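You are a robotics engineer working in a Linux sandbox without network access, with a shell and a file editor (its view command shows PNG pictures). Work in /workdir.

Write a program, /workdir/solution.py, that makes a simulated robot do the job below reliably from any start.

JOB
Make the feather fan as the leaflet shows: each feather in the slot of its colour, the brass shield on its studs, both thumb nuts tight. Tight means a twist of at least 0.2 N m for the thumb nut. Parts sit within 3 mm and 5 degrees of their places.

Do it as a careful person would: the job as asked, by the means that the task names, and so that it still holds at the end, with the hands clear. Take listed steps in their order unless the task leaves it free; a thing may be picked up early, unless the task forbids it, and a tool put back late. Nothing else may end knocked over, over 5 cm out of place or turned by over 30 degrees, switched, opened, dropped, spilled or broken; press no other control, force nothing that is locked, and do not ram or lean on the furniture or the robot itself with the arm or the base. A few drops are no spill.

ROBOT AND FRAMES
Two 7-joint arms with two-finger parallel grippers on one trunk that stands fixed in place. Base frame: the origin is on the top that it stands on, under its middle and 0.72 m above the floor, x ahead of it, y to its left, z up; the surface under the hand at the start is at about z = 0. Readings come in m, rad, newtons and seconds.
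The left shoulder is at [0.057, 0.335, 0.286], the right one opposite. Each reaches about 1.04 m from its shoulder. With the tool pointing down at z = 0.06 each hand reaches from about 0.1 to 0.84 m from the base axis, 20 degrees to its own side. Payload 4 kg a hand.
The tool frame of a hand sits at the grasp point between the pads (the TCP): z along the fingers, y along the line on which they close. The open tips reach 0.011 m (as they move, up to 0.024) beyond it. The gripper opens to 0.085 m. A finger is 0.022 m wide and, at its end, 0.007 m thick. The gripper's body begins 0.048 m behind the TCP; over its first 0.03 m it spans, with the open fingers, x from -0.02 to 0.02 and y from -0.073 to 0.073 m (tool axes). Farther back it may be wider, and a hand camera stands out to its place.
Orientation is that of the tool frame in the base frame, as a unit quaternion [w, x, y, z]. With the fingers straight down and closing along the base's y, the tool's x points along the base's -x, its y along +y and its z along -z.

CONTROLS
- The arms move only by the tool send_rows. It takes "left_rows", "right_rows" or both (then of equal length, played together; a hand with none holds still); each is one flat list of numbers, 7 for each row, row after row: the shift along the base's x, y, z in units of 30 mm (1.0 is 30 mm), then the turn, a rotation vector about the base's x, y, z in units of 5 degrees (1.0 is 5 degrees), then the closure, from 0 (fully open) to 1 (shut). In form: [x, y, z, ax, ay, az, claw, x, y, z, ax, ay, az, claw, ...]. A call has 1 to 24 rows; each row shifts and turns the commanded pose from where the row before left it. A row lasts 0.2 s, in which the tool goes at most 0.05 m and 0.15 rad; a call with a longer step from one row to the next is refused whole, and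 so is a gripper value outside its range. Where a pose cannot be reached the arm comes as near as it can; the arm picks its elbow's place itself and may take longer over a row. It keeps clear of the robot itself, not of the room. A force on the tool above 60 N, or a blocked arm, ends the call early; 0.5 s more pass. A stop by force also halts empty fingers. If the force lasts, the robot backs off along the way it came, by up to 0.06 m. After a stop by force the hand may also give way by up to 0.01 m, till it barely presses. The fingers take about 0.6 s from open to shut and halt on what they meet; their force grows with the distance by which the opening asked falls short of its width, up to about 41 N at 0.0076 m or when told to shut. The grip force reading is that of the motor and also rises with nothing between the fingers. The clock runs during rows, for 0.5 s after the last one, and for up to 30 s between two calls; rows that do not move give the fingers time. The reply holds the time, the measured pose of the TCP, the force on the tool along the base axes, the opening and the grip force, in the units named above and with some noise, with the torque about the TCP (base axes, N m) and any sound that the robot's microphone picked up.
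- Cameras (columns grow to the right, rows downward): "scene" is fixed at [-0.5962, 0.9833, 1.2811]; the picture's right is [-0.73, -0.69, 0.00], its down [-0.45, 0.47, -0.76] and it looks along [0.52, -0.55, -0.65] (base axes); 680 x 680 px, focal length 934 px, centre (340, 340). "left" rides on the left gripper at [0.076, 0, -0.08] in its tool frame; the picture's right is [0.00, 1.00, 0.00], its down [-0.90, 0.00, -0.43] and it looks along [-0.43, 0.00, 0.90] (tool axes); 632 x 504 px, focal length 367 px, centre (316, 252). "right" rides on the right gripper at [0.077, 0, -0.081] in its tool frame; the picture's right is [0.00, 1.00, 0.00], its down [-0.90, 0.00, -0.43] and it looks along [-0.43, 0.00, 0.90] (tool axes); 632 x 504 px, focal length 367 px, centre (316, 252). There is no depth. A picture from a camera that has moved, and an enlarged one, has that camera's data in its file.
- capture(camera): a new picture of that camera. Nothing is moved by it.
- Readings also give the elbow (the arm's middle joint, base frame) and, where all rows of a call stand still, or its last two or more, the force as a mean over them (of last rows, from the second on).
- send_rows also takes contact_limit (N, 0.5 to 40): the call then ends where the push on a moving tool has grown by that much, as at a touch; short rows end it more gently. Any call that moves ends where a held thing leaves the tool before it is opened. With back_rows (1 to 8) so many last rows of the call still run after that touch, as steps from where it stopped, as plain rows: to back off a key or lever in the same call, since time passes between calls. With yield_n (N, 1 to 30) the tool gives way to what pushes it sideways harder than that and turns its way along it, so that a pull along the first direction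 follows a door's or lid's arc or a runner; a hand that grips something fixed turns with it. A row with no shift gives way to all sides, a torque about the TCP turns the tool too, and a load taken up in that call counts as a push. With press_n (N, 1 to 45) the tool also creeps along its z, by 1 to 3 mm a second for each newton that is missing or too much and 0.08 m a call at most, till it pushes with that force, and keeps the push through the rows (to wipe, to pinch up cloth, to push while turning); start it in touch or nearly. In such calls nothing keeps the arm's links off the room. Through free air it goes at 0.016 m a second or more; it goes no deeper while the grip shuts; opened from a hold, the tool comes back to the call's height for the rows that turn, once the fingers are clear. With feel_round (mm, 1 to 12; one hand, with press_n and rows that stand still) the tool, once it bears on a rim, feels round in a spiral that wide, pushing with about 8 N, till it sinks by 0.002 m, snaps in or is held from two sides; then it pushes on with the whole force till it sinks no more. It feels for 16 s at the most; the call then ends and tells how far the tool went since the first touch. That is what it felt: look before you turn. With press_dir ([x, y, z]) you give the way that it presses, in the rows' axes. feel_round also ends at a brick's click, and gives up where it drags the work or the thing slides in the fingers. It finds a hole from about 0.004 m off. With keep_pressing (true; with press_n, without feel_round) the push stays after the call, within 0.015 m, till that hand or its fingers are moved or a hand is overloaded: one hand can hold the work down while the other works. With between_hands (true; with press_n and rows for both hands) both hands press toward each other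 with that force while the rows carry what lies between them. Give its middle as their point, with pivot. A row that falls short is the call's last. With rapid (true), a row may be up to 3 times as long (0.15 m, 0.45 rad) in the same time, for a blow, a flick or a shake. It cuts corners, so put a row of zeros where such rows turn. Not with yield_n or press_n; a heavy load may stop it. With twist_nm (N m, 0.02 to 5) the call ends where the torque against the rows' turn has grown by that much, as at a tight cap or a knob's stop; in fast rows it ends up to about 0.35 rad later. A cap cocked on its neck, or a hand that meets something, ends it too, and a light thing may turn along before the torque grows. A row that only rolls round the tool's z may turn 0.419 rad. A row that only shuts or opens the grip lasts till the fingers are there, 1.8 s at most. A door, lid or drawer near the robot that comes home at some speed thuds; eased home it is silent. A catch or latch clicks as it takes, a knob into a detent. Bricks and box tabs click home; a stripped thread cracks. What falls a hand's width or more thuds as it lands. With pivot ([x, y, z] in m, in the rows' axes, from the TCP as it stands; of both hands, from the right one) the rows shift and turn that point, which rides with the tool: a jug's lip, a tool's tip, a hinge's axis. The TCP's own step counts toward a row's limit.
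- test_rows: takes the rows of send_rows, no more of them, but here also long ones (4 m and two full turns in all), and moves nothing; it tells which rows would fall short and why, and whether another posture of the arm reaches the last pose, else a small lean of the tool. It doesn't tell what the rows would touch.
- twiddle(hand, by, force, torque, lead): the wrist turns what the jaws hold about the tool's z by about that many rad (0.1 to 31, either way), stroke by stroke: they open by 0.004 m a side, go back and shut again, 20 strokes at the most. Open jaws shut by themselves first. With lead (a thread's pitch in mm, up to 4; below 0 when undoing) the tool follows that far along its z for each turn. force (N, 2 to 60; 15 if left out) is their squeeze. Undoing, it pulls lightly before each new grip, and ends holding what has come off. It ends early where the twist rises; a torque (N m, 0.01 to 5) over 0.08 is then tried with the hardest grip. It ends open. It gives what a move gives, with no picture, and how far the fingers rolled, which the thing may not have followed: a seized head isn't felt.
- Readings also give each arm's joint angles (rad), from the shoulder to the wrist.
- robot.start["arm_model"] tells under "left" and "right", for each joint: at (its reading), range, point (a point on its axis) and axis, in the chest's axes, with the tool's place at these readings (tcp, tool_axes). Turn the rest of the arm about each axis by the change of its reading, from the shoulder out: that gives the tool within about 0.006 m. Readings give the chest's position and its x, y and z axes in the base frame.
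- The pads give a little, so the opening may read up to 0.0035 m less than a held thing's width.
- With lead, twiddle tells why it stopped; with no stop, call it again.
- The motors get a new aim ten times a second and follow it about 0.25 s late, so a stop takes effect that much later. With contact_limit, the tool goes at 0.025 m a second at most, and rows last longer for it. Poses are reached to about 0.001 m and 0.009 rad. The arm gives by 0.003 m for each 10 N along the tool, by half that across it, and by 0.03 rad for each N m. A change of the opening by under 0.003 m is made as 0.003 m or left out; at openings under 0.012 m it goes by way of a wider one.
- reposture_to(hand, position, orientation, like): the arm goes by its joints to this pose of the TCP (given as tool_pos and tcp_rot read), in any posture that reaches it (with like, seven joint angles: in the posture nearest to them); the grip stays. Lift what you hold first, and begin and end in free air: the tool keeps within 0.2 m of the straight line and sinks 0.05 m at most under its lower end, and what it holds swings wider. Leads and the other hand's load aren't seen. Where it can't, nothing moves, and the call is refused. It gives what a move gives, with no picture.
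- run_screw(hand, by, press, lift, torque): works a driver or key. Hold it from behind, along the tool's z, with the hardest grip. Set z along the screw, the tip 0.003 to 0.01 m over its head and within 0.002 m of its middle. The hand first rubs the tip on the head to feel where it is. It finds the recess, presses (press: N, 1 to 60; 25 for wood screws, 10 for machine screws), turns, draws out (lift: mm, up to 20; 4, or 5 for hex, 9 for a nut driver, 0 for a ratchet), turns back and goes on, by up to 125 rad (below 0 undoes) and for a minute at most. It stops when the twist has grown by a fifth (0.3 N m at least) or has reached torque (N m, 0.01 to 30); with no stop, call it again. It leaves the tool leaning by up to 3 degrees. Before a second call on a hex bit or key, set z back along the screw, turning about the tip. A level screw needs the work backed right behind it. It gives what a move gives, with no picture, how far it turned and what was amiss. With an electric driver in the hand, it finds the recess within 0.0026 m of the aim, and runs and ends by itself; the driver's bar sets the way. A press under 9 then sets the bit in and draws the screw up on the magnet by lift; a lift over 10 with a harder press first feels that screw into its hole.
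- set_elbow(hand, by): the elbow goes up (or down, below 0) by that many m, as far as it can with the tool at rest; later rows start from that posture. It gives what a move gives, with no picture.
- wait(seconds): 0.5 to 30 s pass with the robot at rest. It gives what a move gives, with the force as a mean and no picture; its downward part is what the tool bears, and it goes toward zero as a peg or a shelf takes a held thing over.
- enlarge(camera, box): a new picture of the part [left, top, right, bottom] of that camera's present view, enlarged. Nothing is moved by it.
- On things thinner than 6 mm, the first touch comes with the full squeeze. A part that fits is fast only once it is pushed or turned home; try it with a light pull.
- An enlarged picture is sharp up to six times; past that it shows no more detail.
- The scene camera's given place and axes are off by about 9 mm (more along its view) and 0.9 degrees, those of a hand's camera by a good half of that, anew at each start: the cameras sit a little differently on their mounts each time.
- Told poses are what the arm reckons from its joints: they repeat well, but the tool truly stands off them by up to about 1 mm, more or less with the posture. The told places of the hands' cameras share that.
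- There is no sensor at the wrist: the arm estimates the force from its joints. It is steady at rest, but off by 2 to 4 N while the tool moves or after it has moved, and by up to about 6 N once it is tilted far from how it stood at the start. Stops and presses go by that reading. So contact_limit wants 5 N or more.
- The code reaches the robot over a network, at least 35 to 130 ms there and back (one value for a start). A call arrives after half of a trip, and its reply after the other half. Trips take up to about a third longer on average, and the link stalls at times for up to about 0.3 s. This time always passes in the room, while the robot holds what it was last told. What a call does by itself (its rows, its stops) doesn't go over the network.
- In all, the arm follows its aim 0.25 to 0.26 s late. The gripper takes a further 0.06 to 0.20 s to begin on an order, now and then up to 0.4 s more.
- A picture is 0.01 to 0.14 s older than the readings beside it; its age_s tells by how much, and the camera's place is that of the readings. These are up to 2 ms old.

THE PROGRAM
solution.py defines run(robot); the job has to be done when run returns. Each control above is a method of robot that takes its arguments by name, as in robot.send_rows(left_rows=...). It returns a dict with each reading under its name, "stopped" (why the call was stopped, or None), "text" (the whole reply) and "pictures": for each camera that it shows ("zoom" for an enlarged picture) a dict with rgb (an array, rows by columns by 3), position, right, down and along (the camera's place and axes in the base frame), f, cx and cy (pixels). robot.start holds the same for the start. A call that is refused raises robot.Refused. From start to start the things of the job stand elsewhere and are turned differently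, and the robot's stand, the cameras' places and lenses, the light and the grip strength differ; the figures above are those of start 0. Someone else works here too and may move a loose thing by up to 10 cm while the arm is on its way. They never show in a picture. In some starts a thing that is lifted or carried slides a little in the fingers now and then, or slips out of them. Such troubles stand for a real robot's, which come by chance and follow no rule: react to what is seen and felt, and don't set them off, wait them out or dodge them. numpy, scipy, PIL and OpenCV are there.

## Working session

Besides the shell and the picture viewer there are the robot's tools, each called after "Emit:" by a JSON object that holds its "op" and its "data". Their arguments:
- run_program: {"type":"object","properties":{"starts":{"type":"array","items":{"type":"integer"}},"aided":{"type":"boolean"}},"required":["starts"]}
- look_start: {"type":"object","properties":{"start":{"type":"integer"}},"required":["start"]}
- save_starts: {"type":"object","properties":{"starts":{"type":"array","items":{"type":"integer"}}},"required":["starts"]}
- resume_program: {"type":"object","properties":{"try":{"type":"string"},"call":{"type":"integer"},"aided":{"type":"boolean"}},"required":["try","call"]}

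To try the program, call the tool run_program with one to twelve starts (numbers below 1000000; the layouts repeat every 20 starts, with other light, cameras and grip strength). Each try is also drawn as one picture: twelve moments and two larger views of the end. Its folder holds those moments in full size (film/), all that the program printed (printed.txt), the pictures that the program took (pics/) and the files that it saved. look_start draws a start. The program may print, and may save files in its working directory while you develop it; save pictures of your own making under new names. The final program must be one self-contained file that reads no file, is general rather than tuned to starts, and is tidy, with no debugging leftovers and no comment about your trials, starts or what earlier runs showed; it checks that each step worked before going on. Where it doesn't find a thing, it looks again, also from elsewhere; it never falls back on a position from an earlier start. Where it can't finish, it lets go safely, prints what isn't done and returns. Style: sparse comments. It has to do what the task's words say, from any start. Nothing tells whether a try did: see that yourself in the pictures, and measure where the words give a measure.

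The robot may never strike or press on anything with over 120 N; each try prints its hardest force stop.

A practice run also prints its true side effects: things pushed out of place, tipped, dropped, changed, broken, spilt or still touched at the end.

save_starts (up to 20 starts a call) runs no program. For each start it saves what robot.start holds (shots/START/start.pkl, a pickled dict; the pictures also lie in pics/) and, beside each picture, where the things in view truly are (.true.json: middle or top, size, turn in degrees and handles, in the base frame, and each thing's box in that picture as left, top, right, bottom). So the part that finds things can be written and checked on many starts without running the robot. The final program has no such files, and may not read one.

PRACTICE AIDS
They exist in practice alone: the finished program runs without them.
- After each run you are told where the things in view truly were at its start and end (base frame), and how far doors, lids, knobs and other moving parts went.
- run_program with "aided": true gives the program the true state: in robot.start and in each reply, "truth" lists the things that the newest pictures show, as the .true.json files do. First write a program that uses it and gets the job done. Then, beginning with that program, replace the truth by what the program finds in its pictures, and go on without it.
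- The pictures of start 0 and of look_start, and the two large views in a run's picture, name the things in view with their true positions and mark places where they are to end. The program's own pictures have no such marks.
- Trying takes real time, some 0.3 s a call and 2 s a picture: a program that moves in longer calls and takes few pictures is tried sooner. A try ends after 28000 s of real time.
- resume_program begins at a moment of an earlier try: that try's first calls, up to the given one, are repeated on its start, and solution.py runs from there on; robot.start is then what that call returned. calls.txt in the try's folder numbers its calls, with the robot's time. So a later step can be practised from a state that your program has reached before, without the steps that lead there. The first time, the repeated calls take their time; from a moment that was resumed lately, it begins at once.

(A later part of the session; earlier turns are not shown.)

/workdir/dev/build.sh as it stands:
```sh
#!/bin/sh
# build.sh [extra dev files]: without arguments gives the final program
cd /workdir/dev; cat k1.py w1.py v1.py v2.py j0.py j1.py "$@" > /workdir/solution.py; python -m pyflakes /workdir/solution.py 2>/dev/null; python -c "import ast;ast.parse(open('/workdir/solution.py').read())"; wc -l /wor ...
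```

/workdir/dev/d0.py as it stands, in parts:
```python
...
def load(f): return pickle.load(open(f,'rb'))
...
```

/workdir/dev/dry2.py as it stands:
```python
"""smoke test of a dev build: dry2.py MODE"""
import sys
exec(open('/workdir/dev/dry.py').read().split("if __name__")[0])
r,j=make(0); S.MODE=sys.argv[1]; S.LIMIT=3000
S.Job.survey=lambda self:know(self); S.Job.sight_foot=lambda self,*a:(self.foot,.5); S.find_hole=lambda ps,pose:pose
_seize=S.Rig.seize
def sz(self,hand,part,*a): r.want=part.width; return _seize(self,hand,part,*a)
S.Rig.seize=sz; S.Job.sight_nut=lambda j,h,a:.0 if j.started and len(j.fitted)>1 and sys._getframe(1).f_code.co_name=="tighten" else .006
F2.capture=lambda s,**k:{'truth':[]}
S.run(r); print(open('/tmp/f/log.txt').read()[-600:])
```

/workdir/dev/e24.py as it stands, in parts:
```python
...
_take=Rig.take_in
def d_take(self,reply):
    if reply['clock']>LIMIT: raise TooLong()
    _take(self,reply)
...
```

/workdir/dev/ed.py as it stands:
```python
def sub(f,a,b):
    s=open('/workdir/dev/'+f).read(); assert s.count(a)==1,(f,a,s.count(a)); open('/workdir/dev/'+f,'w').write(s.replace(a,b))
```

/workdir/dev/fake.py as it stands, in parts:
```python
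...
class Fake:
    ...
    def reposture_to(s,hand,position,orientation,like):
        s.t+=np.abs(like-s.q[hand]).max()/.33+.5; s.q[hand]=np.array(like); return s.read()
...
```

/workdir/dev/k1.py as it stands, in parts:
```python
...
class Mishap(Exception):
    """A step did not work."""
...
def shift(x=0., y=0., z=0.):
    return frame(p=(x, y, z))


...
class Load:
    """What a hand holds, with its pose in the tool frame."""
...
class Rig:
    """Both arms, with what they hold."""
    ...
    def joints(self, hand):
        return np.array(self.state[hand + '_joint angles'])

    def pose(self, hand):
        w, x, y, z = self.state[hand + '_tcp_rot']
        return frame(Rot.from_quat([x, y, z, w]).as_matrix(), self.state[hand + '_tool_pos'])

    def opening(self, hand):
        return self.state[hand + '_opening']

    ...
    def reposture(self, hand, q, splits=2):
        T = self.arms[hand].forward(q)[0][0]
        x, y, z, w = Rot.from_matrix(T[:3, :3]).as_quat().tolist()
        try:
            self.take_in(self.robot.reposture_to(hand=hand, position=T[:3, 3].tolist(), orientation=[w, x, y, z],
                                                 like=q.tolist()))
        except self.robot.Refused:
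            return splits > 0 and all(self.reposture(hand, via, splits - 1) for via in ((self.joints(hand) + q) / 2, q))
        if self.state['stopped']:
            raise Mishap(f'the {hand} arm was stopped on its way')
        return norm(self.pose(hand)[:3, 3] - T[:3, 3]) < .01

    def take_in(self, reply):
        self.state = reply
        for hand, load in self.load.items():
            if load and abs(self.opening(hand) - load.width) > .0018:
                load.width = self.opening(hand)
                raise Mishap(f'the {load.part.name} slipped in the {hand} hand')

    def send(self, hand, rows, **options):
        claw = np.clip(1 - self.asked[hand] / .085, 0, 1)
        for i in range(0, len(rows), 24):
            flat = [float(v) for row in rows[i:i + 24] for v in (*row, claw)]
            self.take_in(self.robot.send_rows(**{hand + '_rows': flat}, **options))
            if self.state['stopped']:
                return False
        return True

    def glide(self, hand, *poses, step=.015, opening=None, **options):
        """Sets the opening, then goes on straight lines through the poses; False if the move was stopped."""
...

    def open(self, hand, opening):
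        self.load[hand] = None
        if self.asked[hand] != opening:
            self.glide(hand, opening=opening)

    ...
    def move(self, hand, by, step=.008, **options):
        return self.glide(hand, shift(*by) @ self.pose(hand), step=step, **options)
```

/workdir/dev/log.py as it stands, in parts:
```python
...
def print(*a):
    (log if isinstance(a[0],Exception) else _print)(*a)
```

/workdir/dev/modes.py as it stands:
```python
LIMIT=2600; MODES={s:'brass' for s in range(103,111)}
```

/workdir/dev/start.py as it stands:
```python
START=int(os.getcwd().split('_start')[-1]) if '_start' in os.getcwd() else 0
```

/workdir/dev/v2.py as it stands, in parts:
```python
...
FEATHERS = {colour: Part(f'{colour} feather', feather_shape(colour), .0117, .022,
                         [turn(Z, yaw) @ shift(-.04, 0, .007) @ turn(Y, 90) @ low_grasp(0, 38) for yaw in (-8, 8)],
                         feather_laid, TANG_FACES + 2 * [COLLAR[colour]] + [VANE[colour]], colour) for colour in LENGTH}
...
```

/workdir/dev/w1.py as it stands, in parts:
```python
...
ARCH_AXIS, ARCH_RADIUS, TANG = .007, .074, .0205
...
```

```bash
cd /workdir; cat dev/log.py | head -70; ls runs/027_start91; grep -h -o "stopped in row [0-9]* ([a-z ]*): [a-z ,']*" runs/02[4-8]_*/log.txt 2>/dev/null | sed 's/row [0-9]* ([a-z ]*)//' | sort | uniq -c | sort -rn | head
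```

```text
# ======== dev only
import pickle, time, sys, os, traceback
np.set_printoptions(precision=1, suppress=True, linewidth=220)
LOG=open('log.txt','w',buffering=1); T0=time.time(); DEV=dict(n=0,truth=[],job=None,calls=0)
def clock(): return DEV['job'].rig.state['clock'] if DEV['job'] else 0
import builtins
def log(*a): builtins.print('%6.1f'%clock(),*a,file=LOG)
def vec(T): return np.r_[T[:3,3]*1000,np.degrees(Rot.from_matrix(T[:3,:3]).as_rotvec())]
def callers():
    f=sys._getframe(2); out=[]
    while f and len(out)<2:
        if not f.f_code.co_name.startswith(('<','w_')): out.append(f.f_code.co_name)
        f=f.f_back
    return '<'.join(out)
_align=align
def align(pictures,solids,pose,spread,pivot=None,trust=.3):
    out,seen=_align(pictures,solids,pose,spread,pivot,trust); who=callers(); DEV['n']+=1
    P=pose if pivot is None else pivot
    if who.startswith('sight_tang') and spread[0]==2 or who.startswith('pin_down'): DEV['n']-=1; return out,seen
    log('   align %d'%DEV['n'],who,'%.2f'%seen,vec(inv(P)@out@inv(pose)@P))
    keep(pictures,solids,pose,spread,pivot,out,seen,who); return out,seen
def keep(pictures,solids,pose,spread,pivot,out,seen,who):
    ps=[dict(jpg=cv2.imencode('.jpg',np.uint8(np.clip(p.rgb*220,0,255)),[1,96])[1],clear=cv2.imencode('.png',p.clear)[1],pose=p.pose,told=p.told,f=p.f,centre=p.centre,hand=p.hand) for p in pictures]
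    pickle.dump(dict(ps=ps,solids=[(s.points,s.paint,s.facing) for s in solids],pose=pose,spread=spread,pivot=pivot,out=out,seen=seen,who=who,truth=DEV['truth']),open('a%04d.pkl'%DEV['n'],'wb'))
_pin=pin_down
def pin_down(pictures,probes,solids,starts,spread):
    out,seen=_pin(pictures,probes,solids,starts,spread); DEV['n']+=1; who=callers(); log('   align %d'%DEV['n'],who,'%.2f'%seen,vec(out)); keep(pictures,solids,starts[0],spread,None,out,seen,who); return out,seen
_search=search
def search(pictures,probes,poses,spread,n):
    r=_search(pictures,probes,poses,spread,n); callers().startswith('pin_down') or log('   search',callers(),probes[0][1],[('%.2f'%s,*vec(T)[:3].round().astype(int).tolist()) for s,T in r]); return r
_share=share
def share(pictures,points,paint):
    r=_share(pictures,points,paint)
    if np.ndim(r)==0: log('   share %.2f'%r,paint)
    return r
class Spy:
    def __init__(s,r): s.r=r; s.start=r.start; s.Refused=r.Refused
    def __getattr__(s,name):
        def w_call(**k):
            DEV['calls']+=1
            try: r=getattr(s.r,name)(**k)
            except s.r.Refused as e:
                log('   REFUSED',name,e,np.round(k.get('like',0),2).tolist(),DEV['job'].rig.joints(k['hand']).round(2).tolist() if 'hand' in k else ''); raise
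            if r.get('pictures') and r.get('truth'): DEV['truth']=r['truth']
            if r.get('stopped'):
                h=k.get('hand') or ('left' if 'left_rows' in k else 'right')
                log('   stop',{a:b for a,b in k.items() if a in('contact_limit','twist_nm','feel_round')},r['stopped'][:18 if 'contact_limit' in k else 90],'F',r[h+'_force'],'o',r[h+'_opening'])
            return r
        return w_call
def wrap(cls,name,before=None,after=None):
    f=getattr(cls,name)
    def w_f(self,*a,**k):
        if before: before(self,*a,**k)
        try: r=f(self,*a,**k)
        except Mishap as e:
            if not getattr(e,'told',0): e.told=1; log('MISHAP',name,e,[self.rig.opening(h) for h in HANDS] if hasattr(self,'rig') else '')
            raise
        if after: after(self,r,*a,**k)
        return r
    setattr(cls,name,w_f)
def where(s): return s.angle if s.colour else (s.pose[:2,3]*1000).round().tolist()
def off_truth(colour,T):
    c=apply(T,[0,0,(LENGTH[colour]-TANG)/2]); ts=[t for t in DEV['truth'] if t['name']==colour+' feather']
    if not ts: return 'unseen'
    t=min(ts,key=lambda t:norm(t['centre']-c)); return 'true-est %s yaw %s tilt %s'%(T[:3,:3].T@(t['centre']-c)*1000,t.get('yaw'),t.get('tilt'))
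def gr(G): z=G[:3,2]; return int(round(np.degrees(np.arctan2(z[1],z[0])))),int(round(np.degrees(np.arccos(-z[2]))))
wrap(Job,'transfer',lambda j,s,t,h,g:log('##',s.holds,where(s),'->',where(t),h,gr(g),'call',DEV['calls'],'real %d'%(time.time()-T0)))
wrap(Job,'sight_socket',None,lambda j,r,h,c,s:log('   held',off_truth(c,j.held(h)),'o',j.rig.opening(h)))
a0001.pkl
a0002.pkl
a0003.pkl
a0004.pkl
a0005.pkl
a0006.pkl
a0007.pkl
a0008.pkl
a0009.pkl
a0010.pkl
a0011.pkl
a0012.pkl
a0013.pkl
a0014.pkl
a0015.pkl
a0016.pkl
a0017.pkl
a0018.pkl
a0019.pkl
a0020.pkl
a0021.pkl
a0022.pkl
a0023.pkl
a0024.pkl
a0025.pkl
a0026.pkl
a0027.pkl
a0028.pkl
a0029.pkl
a0030.pkl
a0031.pkl
a0032.pkl
a0033.pkl
a0034.pkl
a0035.pkl
a0036.pkl
a0037.pkl
a0038.pkl
a0039.pkl
a0040.pkl
a0041.pkl
a0042.pkl
a0043.pkl
a0044.pkl
a0045.pkl
a0046.pkl
a0047.pkl
a0048.pkl
a0049.pkl
a0050.pkl
a0051.pkl
a0052.pkl
a0053.pkl
a0054.pkl
a0055.pkl
a0056.pkl
a0057.pkl
a0058.pkl
a0059.pkl
a0060.pkl
a0061.pkl
a0062.pkl
a0063.pkl
a0064.pkl
a0065.pkl
a0066.pkl
a0067.pkl
a0068.pkl
a0069.pkl
a0070.pkl
a0071.pkl
a0072.pkl
a0073.pkl
a0074.pkl
a0075.pkl
a0076.pkl
a0077.pkl
a0078.pkl
a0079.pkl
a0080.pkl
a0081.pkl
a0082.pkl
a0083.pkl
a0084.pkl
a0085.pkl
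a0086.pkl
a0087.pkl
a0088.pkl
a0089.pkl
a0090.pkl
a0091.pkl
a0092.pkl
a0093.pkl
a0094.pkl
a0095.pkl
a0096.pkl
a0097.pkl
a0098.pkl
a0099.pkl
a0100.pkl
a0101.pkl
a0102.pkl
a0103.pkl
a0104.pkl
a0105.pkl
a0106.pkl
a0107.pkl
a0108.pkl
a0109.pkl
a0110.pkl
a0111.pkl
a0112.pkl
a0113.pkl
a0114.pkl
a0115.pkl
a0116.pkl
a0117.pkl
a0118.pkl
a0119.pkl
a0120.pkl
a0121.pkl
a0122.pkl
a0123.pkl
a0124.pkl
a0125.pkl
a0126.pkl
a0127.pkl
a0128.pkl
a0129.pkl
a0130.pkl
a0131.pkl
a0132.pkl
a0133.pkl
a0134.pkl
a0135.pkl
a0136.pkl
a0137.pkl
a0138.pkl
a0139.pkl
a0140.pkl
a0141.pkl
a0142.pkl
a0143.pkl
a0144.pkl
a0145.pkl
a0146.pkl
a0147.pkl
a0148.pkl
a0149.pkl
a0150.pkl
a0151.pkl
a0152.pkl
a0153.pkl
a0154.pkl
a0155.pkl
a0156.pkl
a0157.pkl
a0158.pkl
a0159.pkl
a0160.pkl
a0161.pkl
a0162.pkl
a0163.pkl
a0164.pkl
a0165.pkl
a0166.pkl
a0167.pkl
a0168.pkl
a0169.pkl
a0170.pkl
a0171.pkl
a0172.pkl
a0173.pkl
a0174.pkl
a0175.pkl
a0176.pkl
a0177.pkl
a0178.pkl
a0179.pkl
a0180.pkl
a0181.pkl
a0182.pkl
a0183.pkl
a0184.pkl
a0185.pkl
a0186.pkl
a0187.pkl
a0188.pkl
a0189.pkl
a0190.pkl
a0191.pkl
a0192.pkl
a0193.pkl
a0194.pkl
a0195.pkl
a0196.pkl
a0197.pkl
a0198.pkl
a0199.pkl
a0200.pkl
a0201.pkl
a0202.pkl
a0203.pkl
a0204.pkl
a0205.pkl
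a0206.pkl
a0207.pkl
a0208.pkl
a0209.pkl
a0210.pkl
a0211.pkl
a0212.pkl
a0213.pkl
a0214.pkl
a0215.pkl
a0216.pkl
a0217.pkl
a0218.pkl
calls.txt
film
film.png
log.txt
pics
printed.txt
solution.py
    130 stopped in : the torque grew by the amount asked
     28 stopped in : it sank and bears again, or is held from two sides
      6 stopped in : the held thing left the tool
```

```bash
cd /workdir/dev && grep -n "rig.glide\|rig.move\|self.glide\|rig.send" j0.py j1.py k1.py v2.py | grep -v "contact_limit\|press_n\|twist_nm" | cut -c1-170
```

```text
j1.py:232:        rig.glide(hand, back, home, step=.01)
j1.py:235:            rig.glide(hand, pose @ shift(z=.035) @ grasp, step=.008)
j1.py:240:        rig.glide(hand, off, step=.012)
j1.py:276:        self.rig.glide(hand, *way_out(aside), off, step=.008)
j1.py:287:            rig.glide(hand, tool(TANG + .006), step=.012)
j1.py:292:            rig.glide(hand, tool(TANG + .003))
j1.py:303:            rig.move(hand, (TANG + .005 - height()) * seat[:3, 2])
j1.py:452:        rig.glide(hand, near, step=.01, opening=width + .0075)
j1.py:454:            rig.move(hand, .001 * Z)
j1.py:456:        rig.move(hand, .07 * Z)
j1.py:489:                rig.move(hand, .001 * Z)
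j1.py:491:                rig.move(hand, .06 * Z)
j1.py:543:        rig.glide(hand, *descent(pose @ grasp)[1::2], step=.01)
j1.py:581:            rig.glide(hand, tool(.022), step=.01)
j1.py:583:            rig.glide(hand, tool(.02))
j1.py:590:            rig.move(hand, (MARBLE + .06 - self.held(hand)[2, 3]) * Z)
j1.py:594:        rig.move(hand, .05 * Z)
j1.py:624:            rig.glide(hand, level(above, STUD_TOP + NUT_HEIGHT + .003) @ inv(load.pose), step=.01)
j1.py:630:            rig.glide(hand, self.stroke(axis)[0], step=.008)
j1.py:635:        rig.glide(hand, shift(z=.015) @ rig.pose(hand), self.stroke(axis)[0], step=.01)
j1.py:653:            rig.glide(hand, shift(z=.015) @ stroke[0], stroke[0], step=.01)
j1.py:657:                rig.glide(hand, stroke[0], opening=.034)
j1.py:661:            rig.glide(hand, shift(z=.015) @ stroke[0], off, step=.01)
k1.py:380:            self.glide(hand, opening=opening)
k1.py:385:        self.glide(hand, opening=0)
k1.py:391:        return self.glide(hand, shift(*by) @ self.pose(hand), step=step, **options)
```

```bash
cd /workdir && grep -H " stop {} " runs/0*/log.txt | cut -c1-230 | sed 's#runs/##; s#/log.txt##'; echo; grep -h " stop {'contact_limit" runs/02[5-8]*/log.txt | awk '{print $4}' | sort | uniq -c; grep -n "def send_rows" -A40 dev/fake.py | head -70
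```

```text
018_start1: 182.1    stop {} stopped (left hand): the held thing left the tool; the commanded pose is now the measured  F [1.3, -0.8, -1.0] o 0.0
019_start24:1032.3    stop {} stopped (left hand): the held thing left the tool; the commanded pose is now the measured  F [-1.5, -2.3, 2.5] o 0.0
021_start39: 376.6    stop {} stopped in row 1 (left hand): the arm was blocked (hand on something outside); the command F [-0.3, 7.1, 3.1] o 0.0327
021_start40: 419.7    stop {} the twist at the wrist rose to the torque asked for F [1.0, 0.1, -0.3] o 0.0386
021_start40: 438.3    stop {} the twist at the wrist rose to the torque asked for F [1.3, 0.1, 0.7] o 0.0386
021_start41: 128.7    stop {} stopped in row 13 (left hand): the held thing left the tool; the commanded pose is now the F [1.1, -0.8, 0.2] o 0.0
021_start41: 464.0    stop {} the twist at the wrist rose to the torque asked for F [-0.7, -1.1, 1.1] o 0.0387
021_start41: 482.1    stop {} the twist at the wrist rose to the torque asked for F [-0.5, 0.7, -2.2] o 0.0387
021_start41: 499.5    stop {} the twist at the wrist rose to the torque asked for F [-0.1, 2.4, -0.1] o 0.0387
021_start42: 129.1    stop {} stopped in row 6 (left hand): the held thing left the tool; the commanded pose is now the  F [-1.6, -1.8, -1.0] o 0.0
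021_start42: 475.0    stop {} the twist at the wrist rose to the torque asked for F [0.5, -0.6, 0.0] o 0.0387
021_start42: 493.2    stop {} the twist at the wrist rose to the torque asked for F [1.6, -0.4, 0.0] o 0.0387
021_start42: 511.4    stop {} the twist at the wrist rose to the torque asked for F [2.7, 0.9, 1.0] o 0.0392
024_start55: 185.7    stop {} stopped (left hand): the held thing left the tool; the commanded pose is now the measured  F [-0.2, -0.4, -1.3] o 0.0
024_start65: 315.2    stop {} stopped in row 10 (right hand): the held thing left the tool; the commanded pose is now th F [0.1, -0.2, 0.7] o 0.0
025_start67: 227.8    stop {} stopped (left hand): the held thing left the tool; the commanded pose is now the measured  F [-1.3, -1.2, -0.1] o 0.0
025_start70: 546.1    stop {} stopped (left hand): the held thing left the tool; the commanded pose is now the measured  F [-1.7, 1.0, 1.0] o 0.0
026_start79:1178.2    stop {} stopped (left hand): the force on the tool passed its limit at 105 N (the readings are fro F [0.5, 0.0, -0.9] o 0.0
027_start101: 210.7    stop {} stopped (left hand): the held thing left the tool; the commanded pose is now the measured  F [-1.6, 1.2, -3.3] o 0.0
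027_start101: 772.9    stop {} stopped (left hand): the held thing left the tool; the commanded pose is now the measured  F [1.5, 1.8, -1.9] o 0.0
027_start91:1179.5    stop {} stopped in row 7 (right hand): the held thing left the tool; the commanded pose is now the F [0.1, 1.4, 0.2] o 0.0
027_start97: 150.8    stop {} stopped (left hand): the held thing left the tool; the commanded pose is now the measured  F [-0.8, -0.3, 2.2] o 0.0
027_start97: 302.0    stop {} stopped (left hand): the held thing left the tool; the commanded pose is now the measured  F [0.4, 0.9, 1.2] o 0.0
027_start97: 529.0    stop {} stopped (left hand): the held thing left the tool; the commanded pose is now the measured  F [-5.8, 2.0, -0.2] o 0.0
027_start97: 642.6    stop {} stopped (left hand): the held thing left the tool; the commanded pose is now the measured  F [-0.9, 1.8, -1.5] o 0.0
027_start97:1086.1    stop {} stopped (left hand): the held thing left the tool; the commanded pose is now the measured  F [0.8, 0.6, 0.8] o 0.0
027_start98: 601.4    stop {} stopped (left hand): the held thing left the tool; the commanded pose is now the measured  F [2.3, -2.5, 2.8] o 0.0
028_start109: 649.0    stop {} stopped in row 6 (left hand): the held thing left the tool; the commanded pose is now the  F [-1.4, -0.5, 0.2] o 0.0
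028_start110: 526.9    stop {} stopped in row 5 (right hand): the held thing left the tool; the commanded pose is now the F [0.1, 0.4, -1.6] o 0.0
028_start110: 700.5    stop {} stopped in row 3 (right hand): the held thing left the tool; the commanded pose is now the F [-0.6, -0.1, -1.4] o 0.0
028_start111: 237.8    stop {} stopped (left hand): the held thing left the tool; the commanded pose is now the measured  F [1.1, -0.2, 1.1] o 0.0
028_start113: 192.4    stop {} stopped (left hand): the held thing left the tool; the commanded pose is now the measured  F [-2.4, -1.1, -0.4] o 0.0

     96 10}
      2 15}
     15 5}
     50 6}
     26 7}
      1 8}
    121 9}
19:    def send_rows(s,**k):
20-        for h in S.HANDS:
21-            for r in np.reshape(k.get(h+'_rows',[]),(-1,7)):
22-                T=s.A[h].forward(s.q[h])[0][0]; T[:3,3]+=r[:3]*.03; T[:3,:3]=S.Rot.from_rotvec(r[3:6]*np.radians(5)).as_matrix()@T[:3,:3]
23-                s.q[h]=s.A[h].inverse(T,s.q[h])[0][0]; s.o[h]=max(.012,.085*(1-r[6])); s.t+=.2
24-                if s.A[h].ease(s.q[h])<.6: print('LOW EASE',h,s.q[h].round(2))
25-        s.t+=.6
26-        if k.get('feel_round'):
27-            T=s.A[h].forward(s.q[h])[0][0]; T[2,3]-=.0105; s.q[h]=s.A[h].inverse(T,s.q[h])[0][0]
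28-        return s.read()
29-    def wait(s,seconds): s.t+=seconds; return s.read()
30-    def capture(s,**k): return dict(pictures={'x':None})
31-    enlarge=capture
32-if __name__=='__main__':
33-    os.makedirs('/tmp/f',exist_ok=True); os.chdir('/tmp/f'); S.run(Fake(int(sys.argv[1])))
```

```bash
cd /workdir/dev && cp k1.py old/k1_032.py && cp j1.py old/j1_032.py && grep -n "take_in" *.py | grep -v "^c[0-9]" ; python - <<'E'
from ed import sub
sub('k1.py', '''            self.take_in(self.robot.reposture_to(hand=hand, position=T[:3, 3].tolist(), orientation=[w, x, y, z],
                                                 like=q.tolist()))
        except self.robot.Refused:
            return splits > 0 and all(self.reposture(hand, via, splits - 1) for via in ((self.joints(hand) + q) / 2, q))
        if self.state['stopped']:
            raise Mishap(f'the {hand} arm was stopped on its way')
        return''', '''            self.take_in(self.robot.reposture_to(hand=hand, position=T[:3, 3].tolist(), orientation=[w, x, y, z],
                                                 like=q.tolist()))
        except self.robot.Refused:
            return splits > 0 and all(self.reposture(hand, via, splits - 1) for via in ((self.joints(hand) + q) / 2, q))
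        return''')
sub('k1.py', '''    def take_in(self, reply):''', '''    def take_in(self, reply, may_stop=False):''')
sub('k1.py', '''                raise Mishap(f'the {load.part.name} slipped in the {hand} hand')
''', '''                raise Mishap(f'the {load.part.name} slipped in the {hand} hand')
        if reply['stopped'] and not may_stop:
            raise Mishap('the arm was stopped on its way')
''')
sub('k1.py', '''flat}, **options))
''', '''flat}, **options), may_stop=bool(options))
''')
sub('k1.py', '''    def open(self, hand, opening):''', '''    def pull(self, hand, goal):
        """Draws the load out of a socket by light tugs. It can bind there, and a hard pull would move the board."""
        if not any(self.glide(hand, goal, step=.008, contact_limit=limit) for limit in (10, 10, 10, 12, 12, 14)):
            raise Mishap(f'the {self.load[hand].part.name} sticks')

    def open(self, hand, opening):''')
sub('j1.py', '''            rig.glide(hand, pose @ shift(z=.035) @ grasp, step=.008)
''', '''            rig.pull(hand, pose @ shift(z=.035) @ grasp)
''')
sub('j1.py', '''            rig.move(hand, (TANG + .005 - height()) * seat[:3, 2])
''', '''            rig.pull(hand, shift(*(TANG + .005 - height()) * seat[:3, 2]) @ rig.pose(hand))
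''')
E
diff old/k1_032.py k1.py; diff old/j1_032.py j1.py; grep -n "def take_in\|def w_take\|take_in" modes.py e24.py start.py log.py dry2.py
```

```text
e22.py:15:        self.take_in(r)
e24.py:19:        self.take_in(r)
e24.py:33:_take=Rig.take_in
e24.py:37:Rig.take_in=d_take
k1.py:337:            self.take_in(self.robot.reposture_to(hand=hand, position=T[:3, 3].tolist(), orientation=[w, x, y, z],
k1.py:345:    def take_in(self, reply):
k1.py:356:            self.take_in(self.robot.send_rows(**{hand + '_rows': flat}, **options))
341,342d340
<         if self.state['stopped']:
<             raise Mishap(f'the {hand} arm was stopped on its way')
345c343
<     def take_in(self, reply):
---
>     def take_in(self, reply, may_stop=False):
350a349,350
>         if reply['stopped'] and not may_stop:
>             raise Mishap('the arm was stopped on its way')
356c356
<             self.take_in(self.robot.send_rows(**{hand + '_rows': flat}, **options))
---
>             self.take_in(self.robot.send_rows(**{hand + '_rows': flat}, **options), may_stop=bool(options))
375a376,380
> 
>     def pull(self, hand, goal):
>         """Draws the load out of a socket by light tugs. It can bind there, and a hard pull would move the board."""
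>         if not any(self.glide(hand, goal, step=.008, contact_limit=limit) for limit in (10, 10, 10, 12, 12, 14)):
>             raise Mishap(f'the {self.load[hand].part.name} sticks')
235c235
<             rig.glide(hand, pose @ shift(z=.035) @ grasp, step=.008)
---
>             rig.pull(hand, pose @ shift(z=.035) @ grasp)
303c303
<             rig.move(hand, (TANG + .005 - height()) * seat[:3, 2])
---
>             rig.pull(hand, shift(*(TANG + .005 - height()) * seat[:3, 2]) @ rig.pose(hand))
e24.py:19:        self.take_in(r)
e24.py:33:_take=Rig.take_in
e24.py:37:Rig.take_in=d_take
```

```bash
cd /workdir/dev && sed -n 30,38p e24.py; sed -i 's/^def d_take(self,reply)/def d_take(self,reply,may_stop=False)/; s/^def d_take(self,r)/def d_take(self,r,may_stop=False)/' e24.py; grep -n "class Load" -A8 k1.py w1.py | head -14
```

```text
wrap(Job,'follow_foot',None,odd)
MODE=MODES.get(START,'natural')
class TooLong(BaseException): pass
_take=Rig.take_in
def d_take(self,reply):
    if reply['clock']>LIMIT: raise TooLong()
    _take(self,reply)
Rig.take_in=d_take
def experiment(robot):
k1.py:194:class Load:
k1.py-195-    """What a hand holds, with its pose in the tool frame."""
k1.py-196-
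k1.py-197-    def __init__(self, part, pose, width):
k1.py-198-        self.part, self.shape, self.pose, self.width, self.shelved = part, part.shape, pose, width, False
k1.py-199-
k1.py-200-
k1.py-201-class Rig:
k1.py-202-    """Both arms, with what they hold."""
```

```bash
cd /workdir/dev && sed -i 's/    _take(self,reply)$/    _take(self,reply,may_stop)/' e24.py && ./build.sh log.py start.py modes.py e24.py && python dry2.py natural 2>&1 | tail -3; grep -c "MISHAP\|Traceback" /tmp/f/log.txt
cat > e39.py <<'E'


def run(robot):
    import pickle
    robot.start.setdefault('arm_model',pickle.load(open('/workdir/shots/0/start.pkl','rb'))['arm_model'])
    rig=Rig(robot); rig.asked['left']=0; rig.load['left']=Load(FEATHERS['white'],np.eye(4),rig.opening('left'))
    T=rig.pose('left'); rig.pull('left',shift(z=.035)@T); print('pulled',rig.pose('left')[:3,3]-T[:3,3],rig.state['clock'],rig.opening('left'))
    rig.glide('left',shift(z=.035)@T@shift(z=-.055),step=.012); print(rig.state['text'][-60:])
E
./build.sh e39.py
```

```text
1936 /workdir/solution.py
1063.8 END []
1063.8 real 57

0
1780 /workdir/solution.py
```

Emit:
{"op": "resume_program", "data": {"try": "032_start222", "call": 293, "aided": true}}

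```text
start 222: the program ran to its end; ended at 602 s after 5 calls; force stops 0; side effects: mantel white0 is still touched; picture: runs/039_start222/film.png
truly, at the start (base frame, m): marble fan foot middle [0.31, 0.085, 0.045], turned -90.0 degrees; red feather middle [0.3, 0.389, 0.098], turned -90.0 degrees; green feather middle [0.38, 0.419, 0.098], turned -90.0 degrees; brown feather middle [0.3, 0.265, 0.098], turned -90.0 degrees; brown feather middle [0.38, 0.295, 0.098], turned -90.0 degrees; green feather middle [0.38, 0.357, 0.098], turned -90.0 degrees; red feather middle [0.3, 0.327, 0.098], turned -90.0 degrees; yellow feather middle [0.38, -0.265, 0.076], turned -90.0 degrees; blue feather middle [0.3, -0.235, 0.076], turned -90.0 degrees; white feather middle [0.38, -0.327, 0.076], turned -90.0 degrees; blue feather middle [0.3, -0.359, 0.076], turned -90.0 degrees; yellow feather middle [0.3, -0.297, 0.076], turned -90.0 degrees; brass shield middle [0.215, -0.29, 0.044], turned -90.0 degrees; thumb nut middle [0.215, 0.27, 0.016], turned -90.0 degrees; thumb nut middle [0.215, 0.34, 0.016], turned -90.0 degrees; feather fan leaflet middle [0.606, -0.282, 0.133], turned -90.0 degrees
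truly, at the end (base frame, m): marble fan foot middle [0.31, 0.085, 0.045], turned -90.0 degrees; red feather middle [0.359, -0.009, 0.111], turned -90.0 degrees; green feather middle [0.359, 0.146, 0.132], turned -90.0 degrees; brown feather middle [0.357, 0.109, 0.144], turned -90.0 degrees; brown feather middle [0.359, 0.061, 0.144], turned -90.0 degrees; green feather middle [0.358, 0.024, 0.132], turned -90.0 degrees; red feather middle [0.357, 0.179, 0.111], turned -90.0 degrees; yellow feather middle [0.329, 0.15, 0.104], turned -90.0 degrees; blue feather middle [0.328, 0.121, 0.119], turned -90.0 degrees; white feather middle [0.358, -0.27, 0.161], turned -90.0 degrees; blue feather middle [0.3, -0.359, 0.076], turned -90.0 degrees; yellow feather middle [0.329, 0.02, 0.104], turned -90.0 degrees; brass shield middle [0.215, -0.29, 0.044], turned -90.0 degrees; thumb nut middle [0.215, 0.27, 0.016], turned -90.0 degrees; thumb nut middle [0.215, 0.34, 0.016], turned -90.0 degrees; feather fan leaflet middle [0.606, -0.282, 0.133], turned -90.0 degrees
pulled [-0.0004 -0.0008  0.0353] 600.6 0.012
st axes: [[1.0, 0.0, 0.0], [0.0, 1.0, 0.0], [0.0, 0.0, 1.0]]
```

```bash
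cd /workdir/dev && ./build.sh && cp ../solution.py old/solution_040.py && md5sum ../solution.py
```

```text
1772 /workdir/solution.py
a4b6cb5d8dd6c1af668b876abf00cce6  ../solution.py
```

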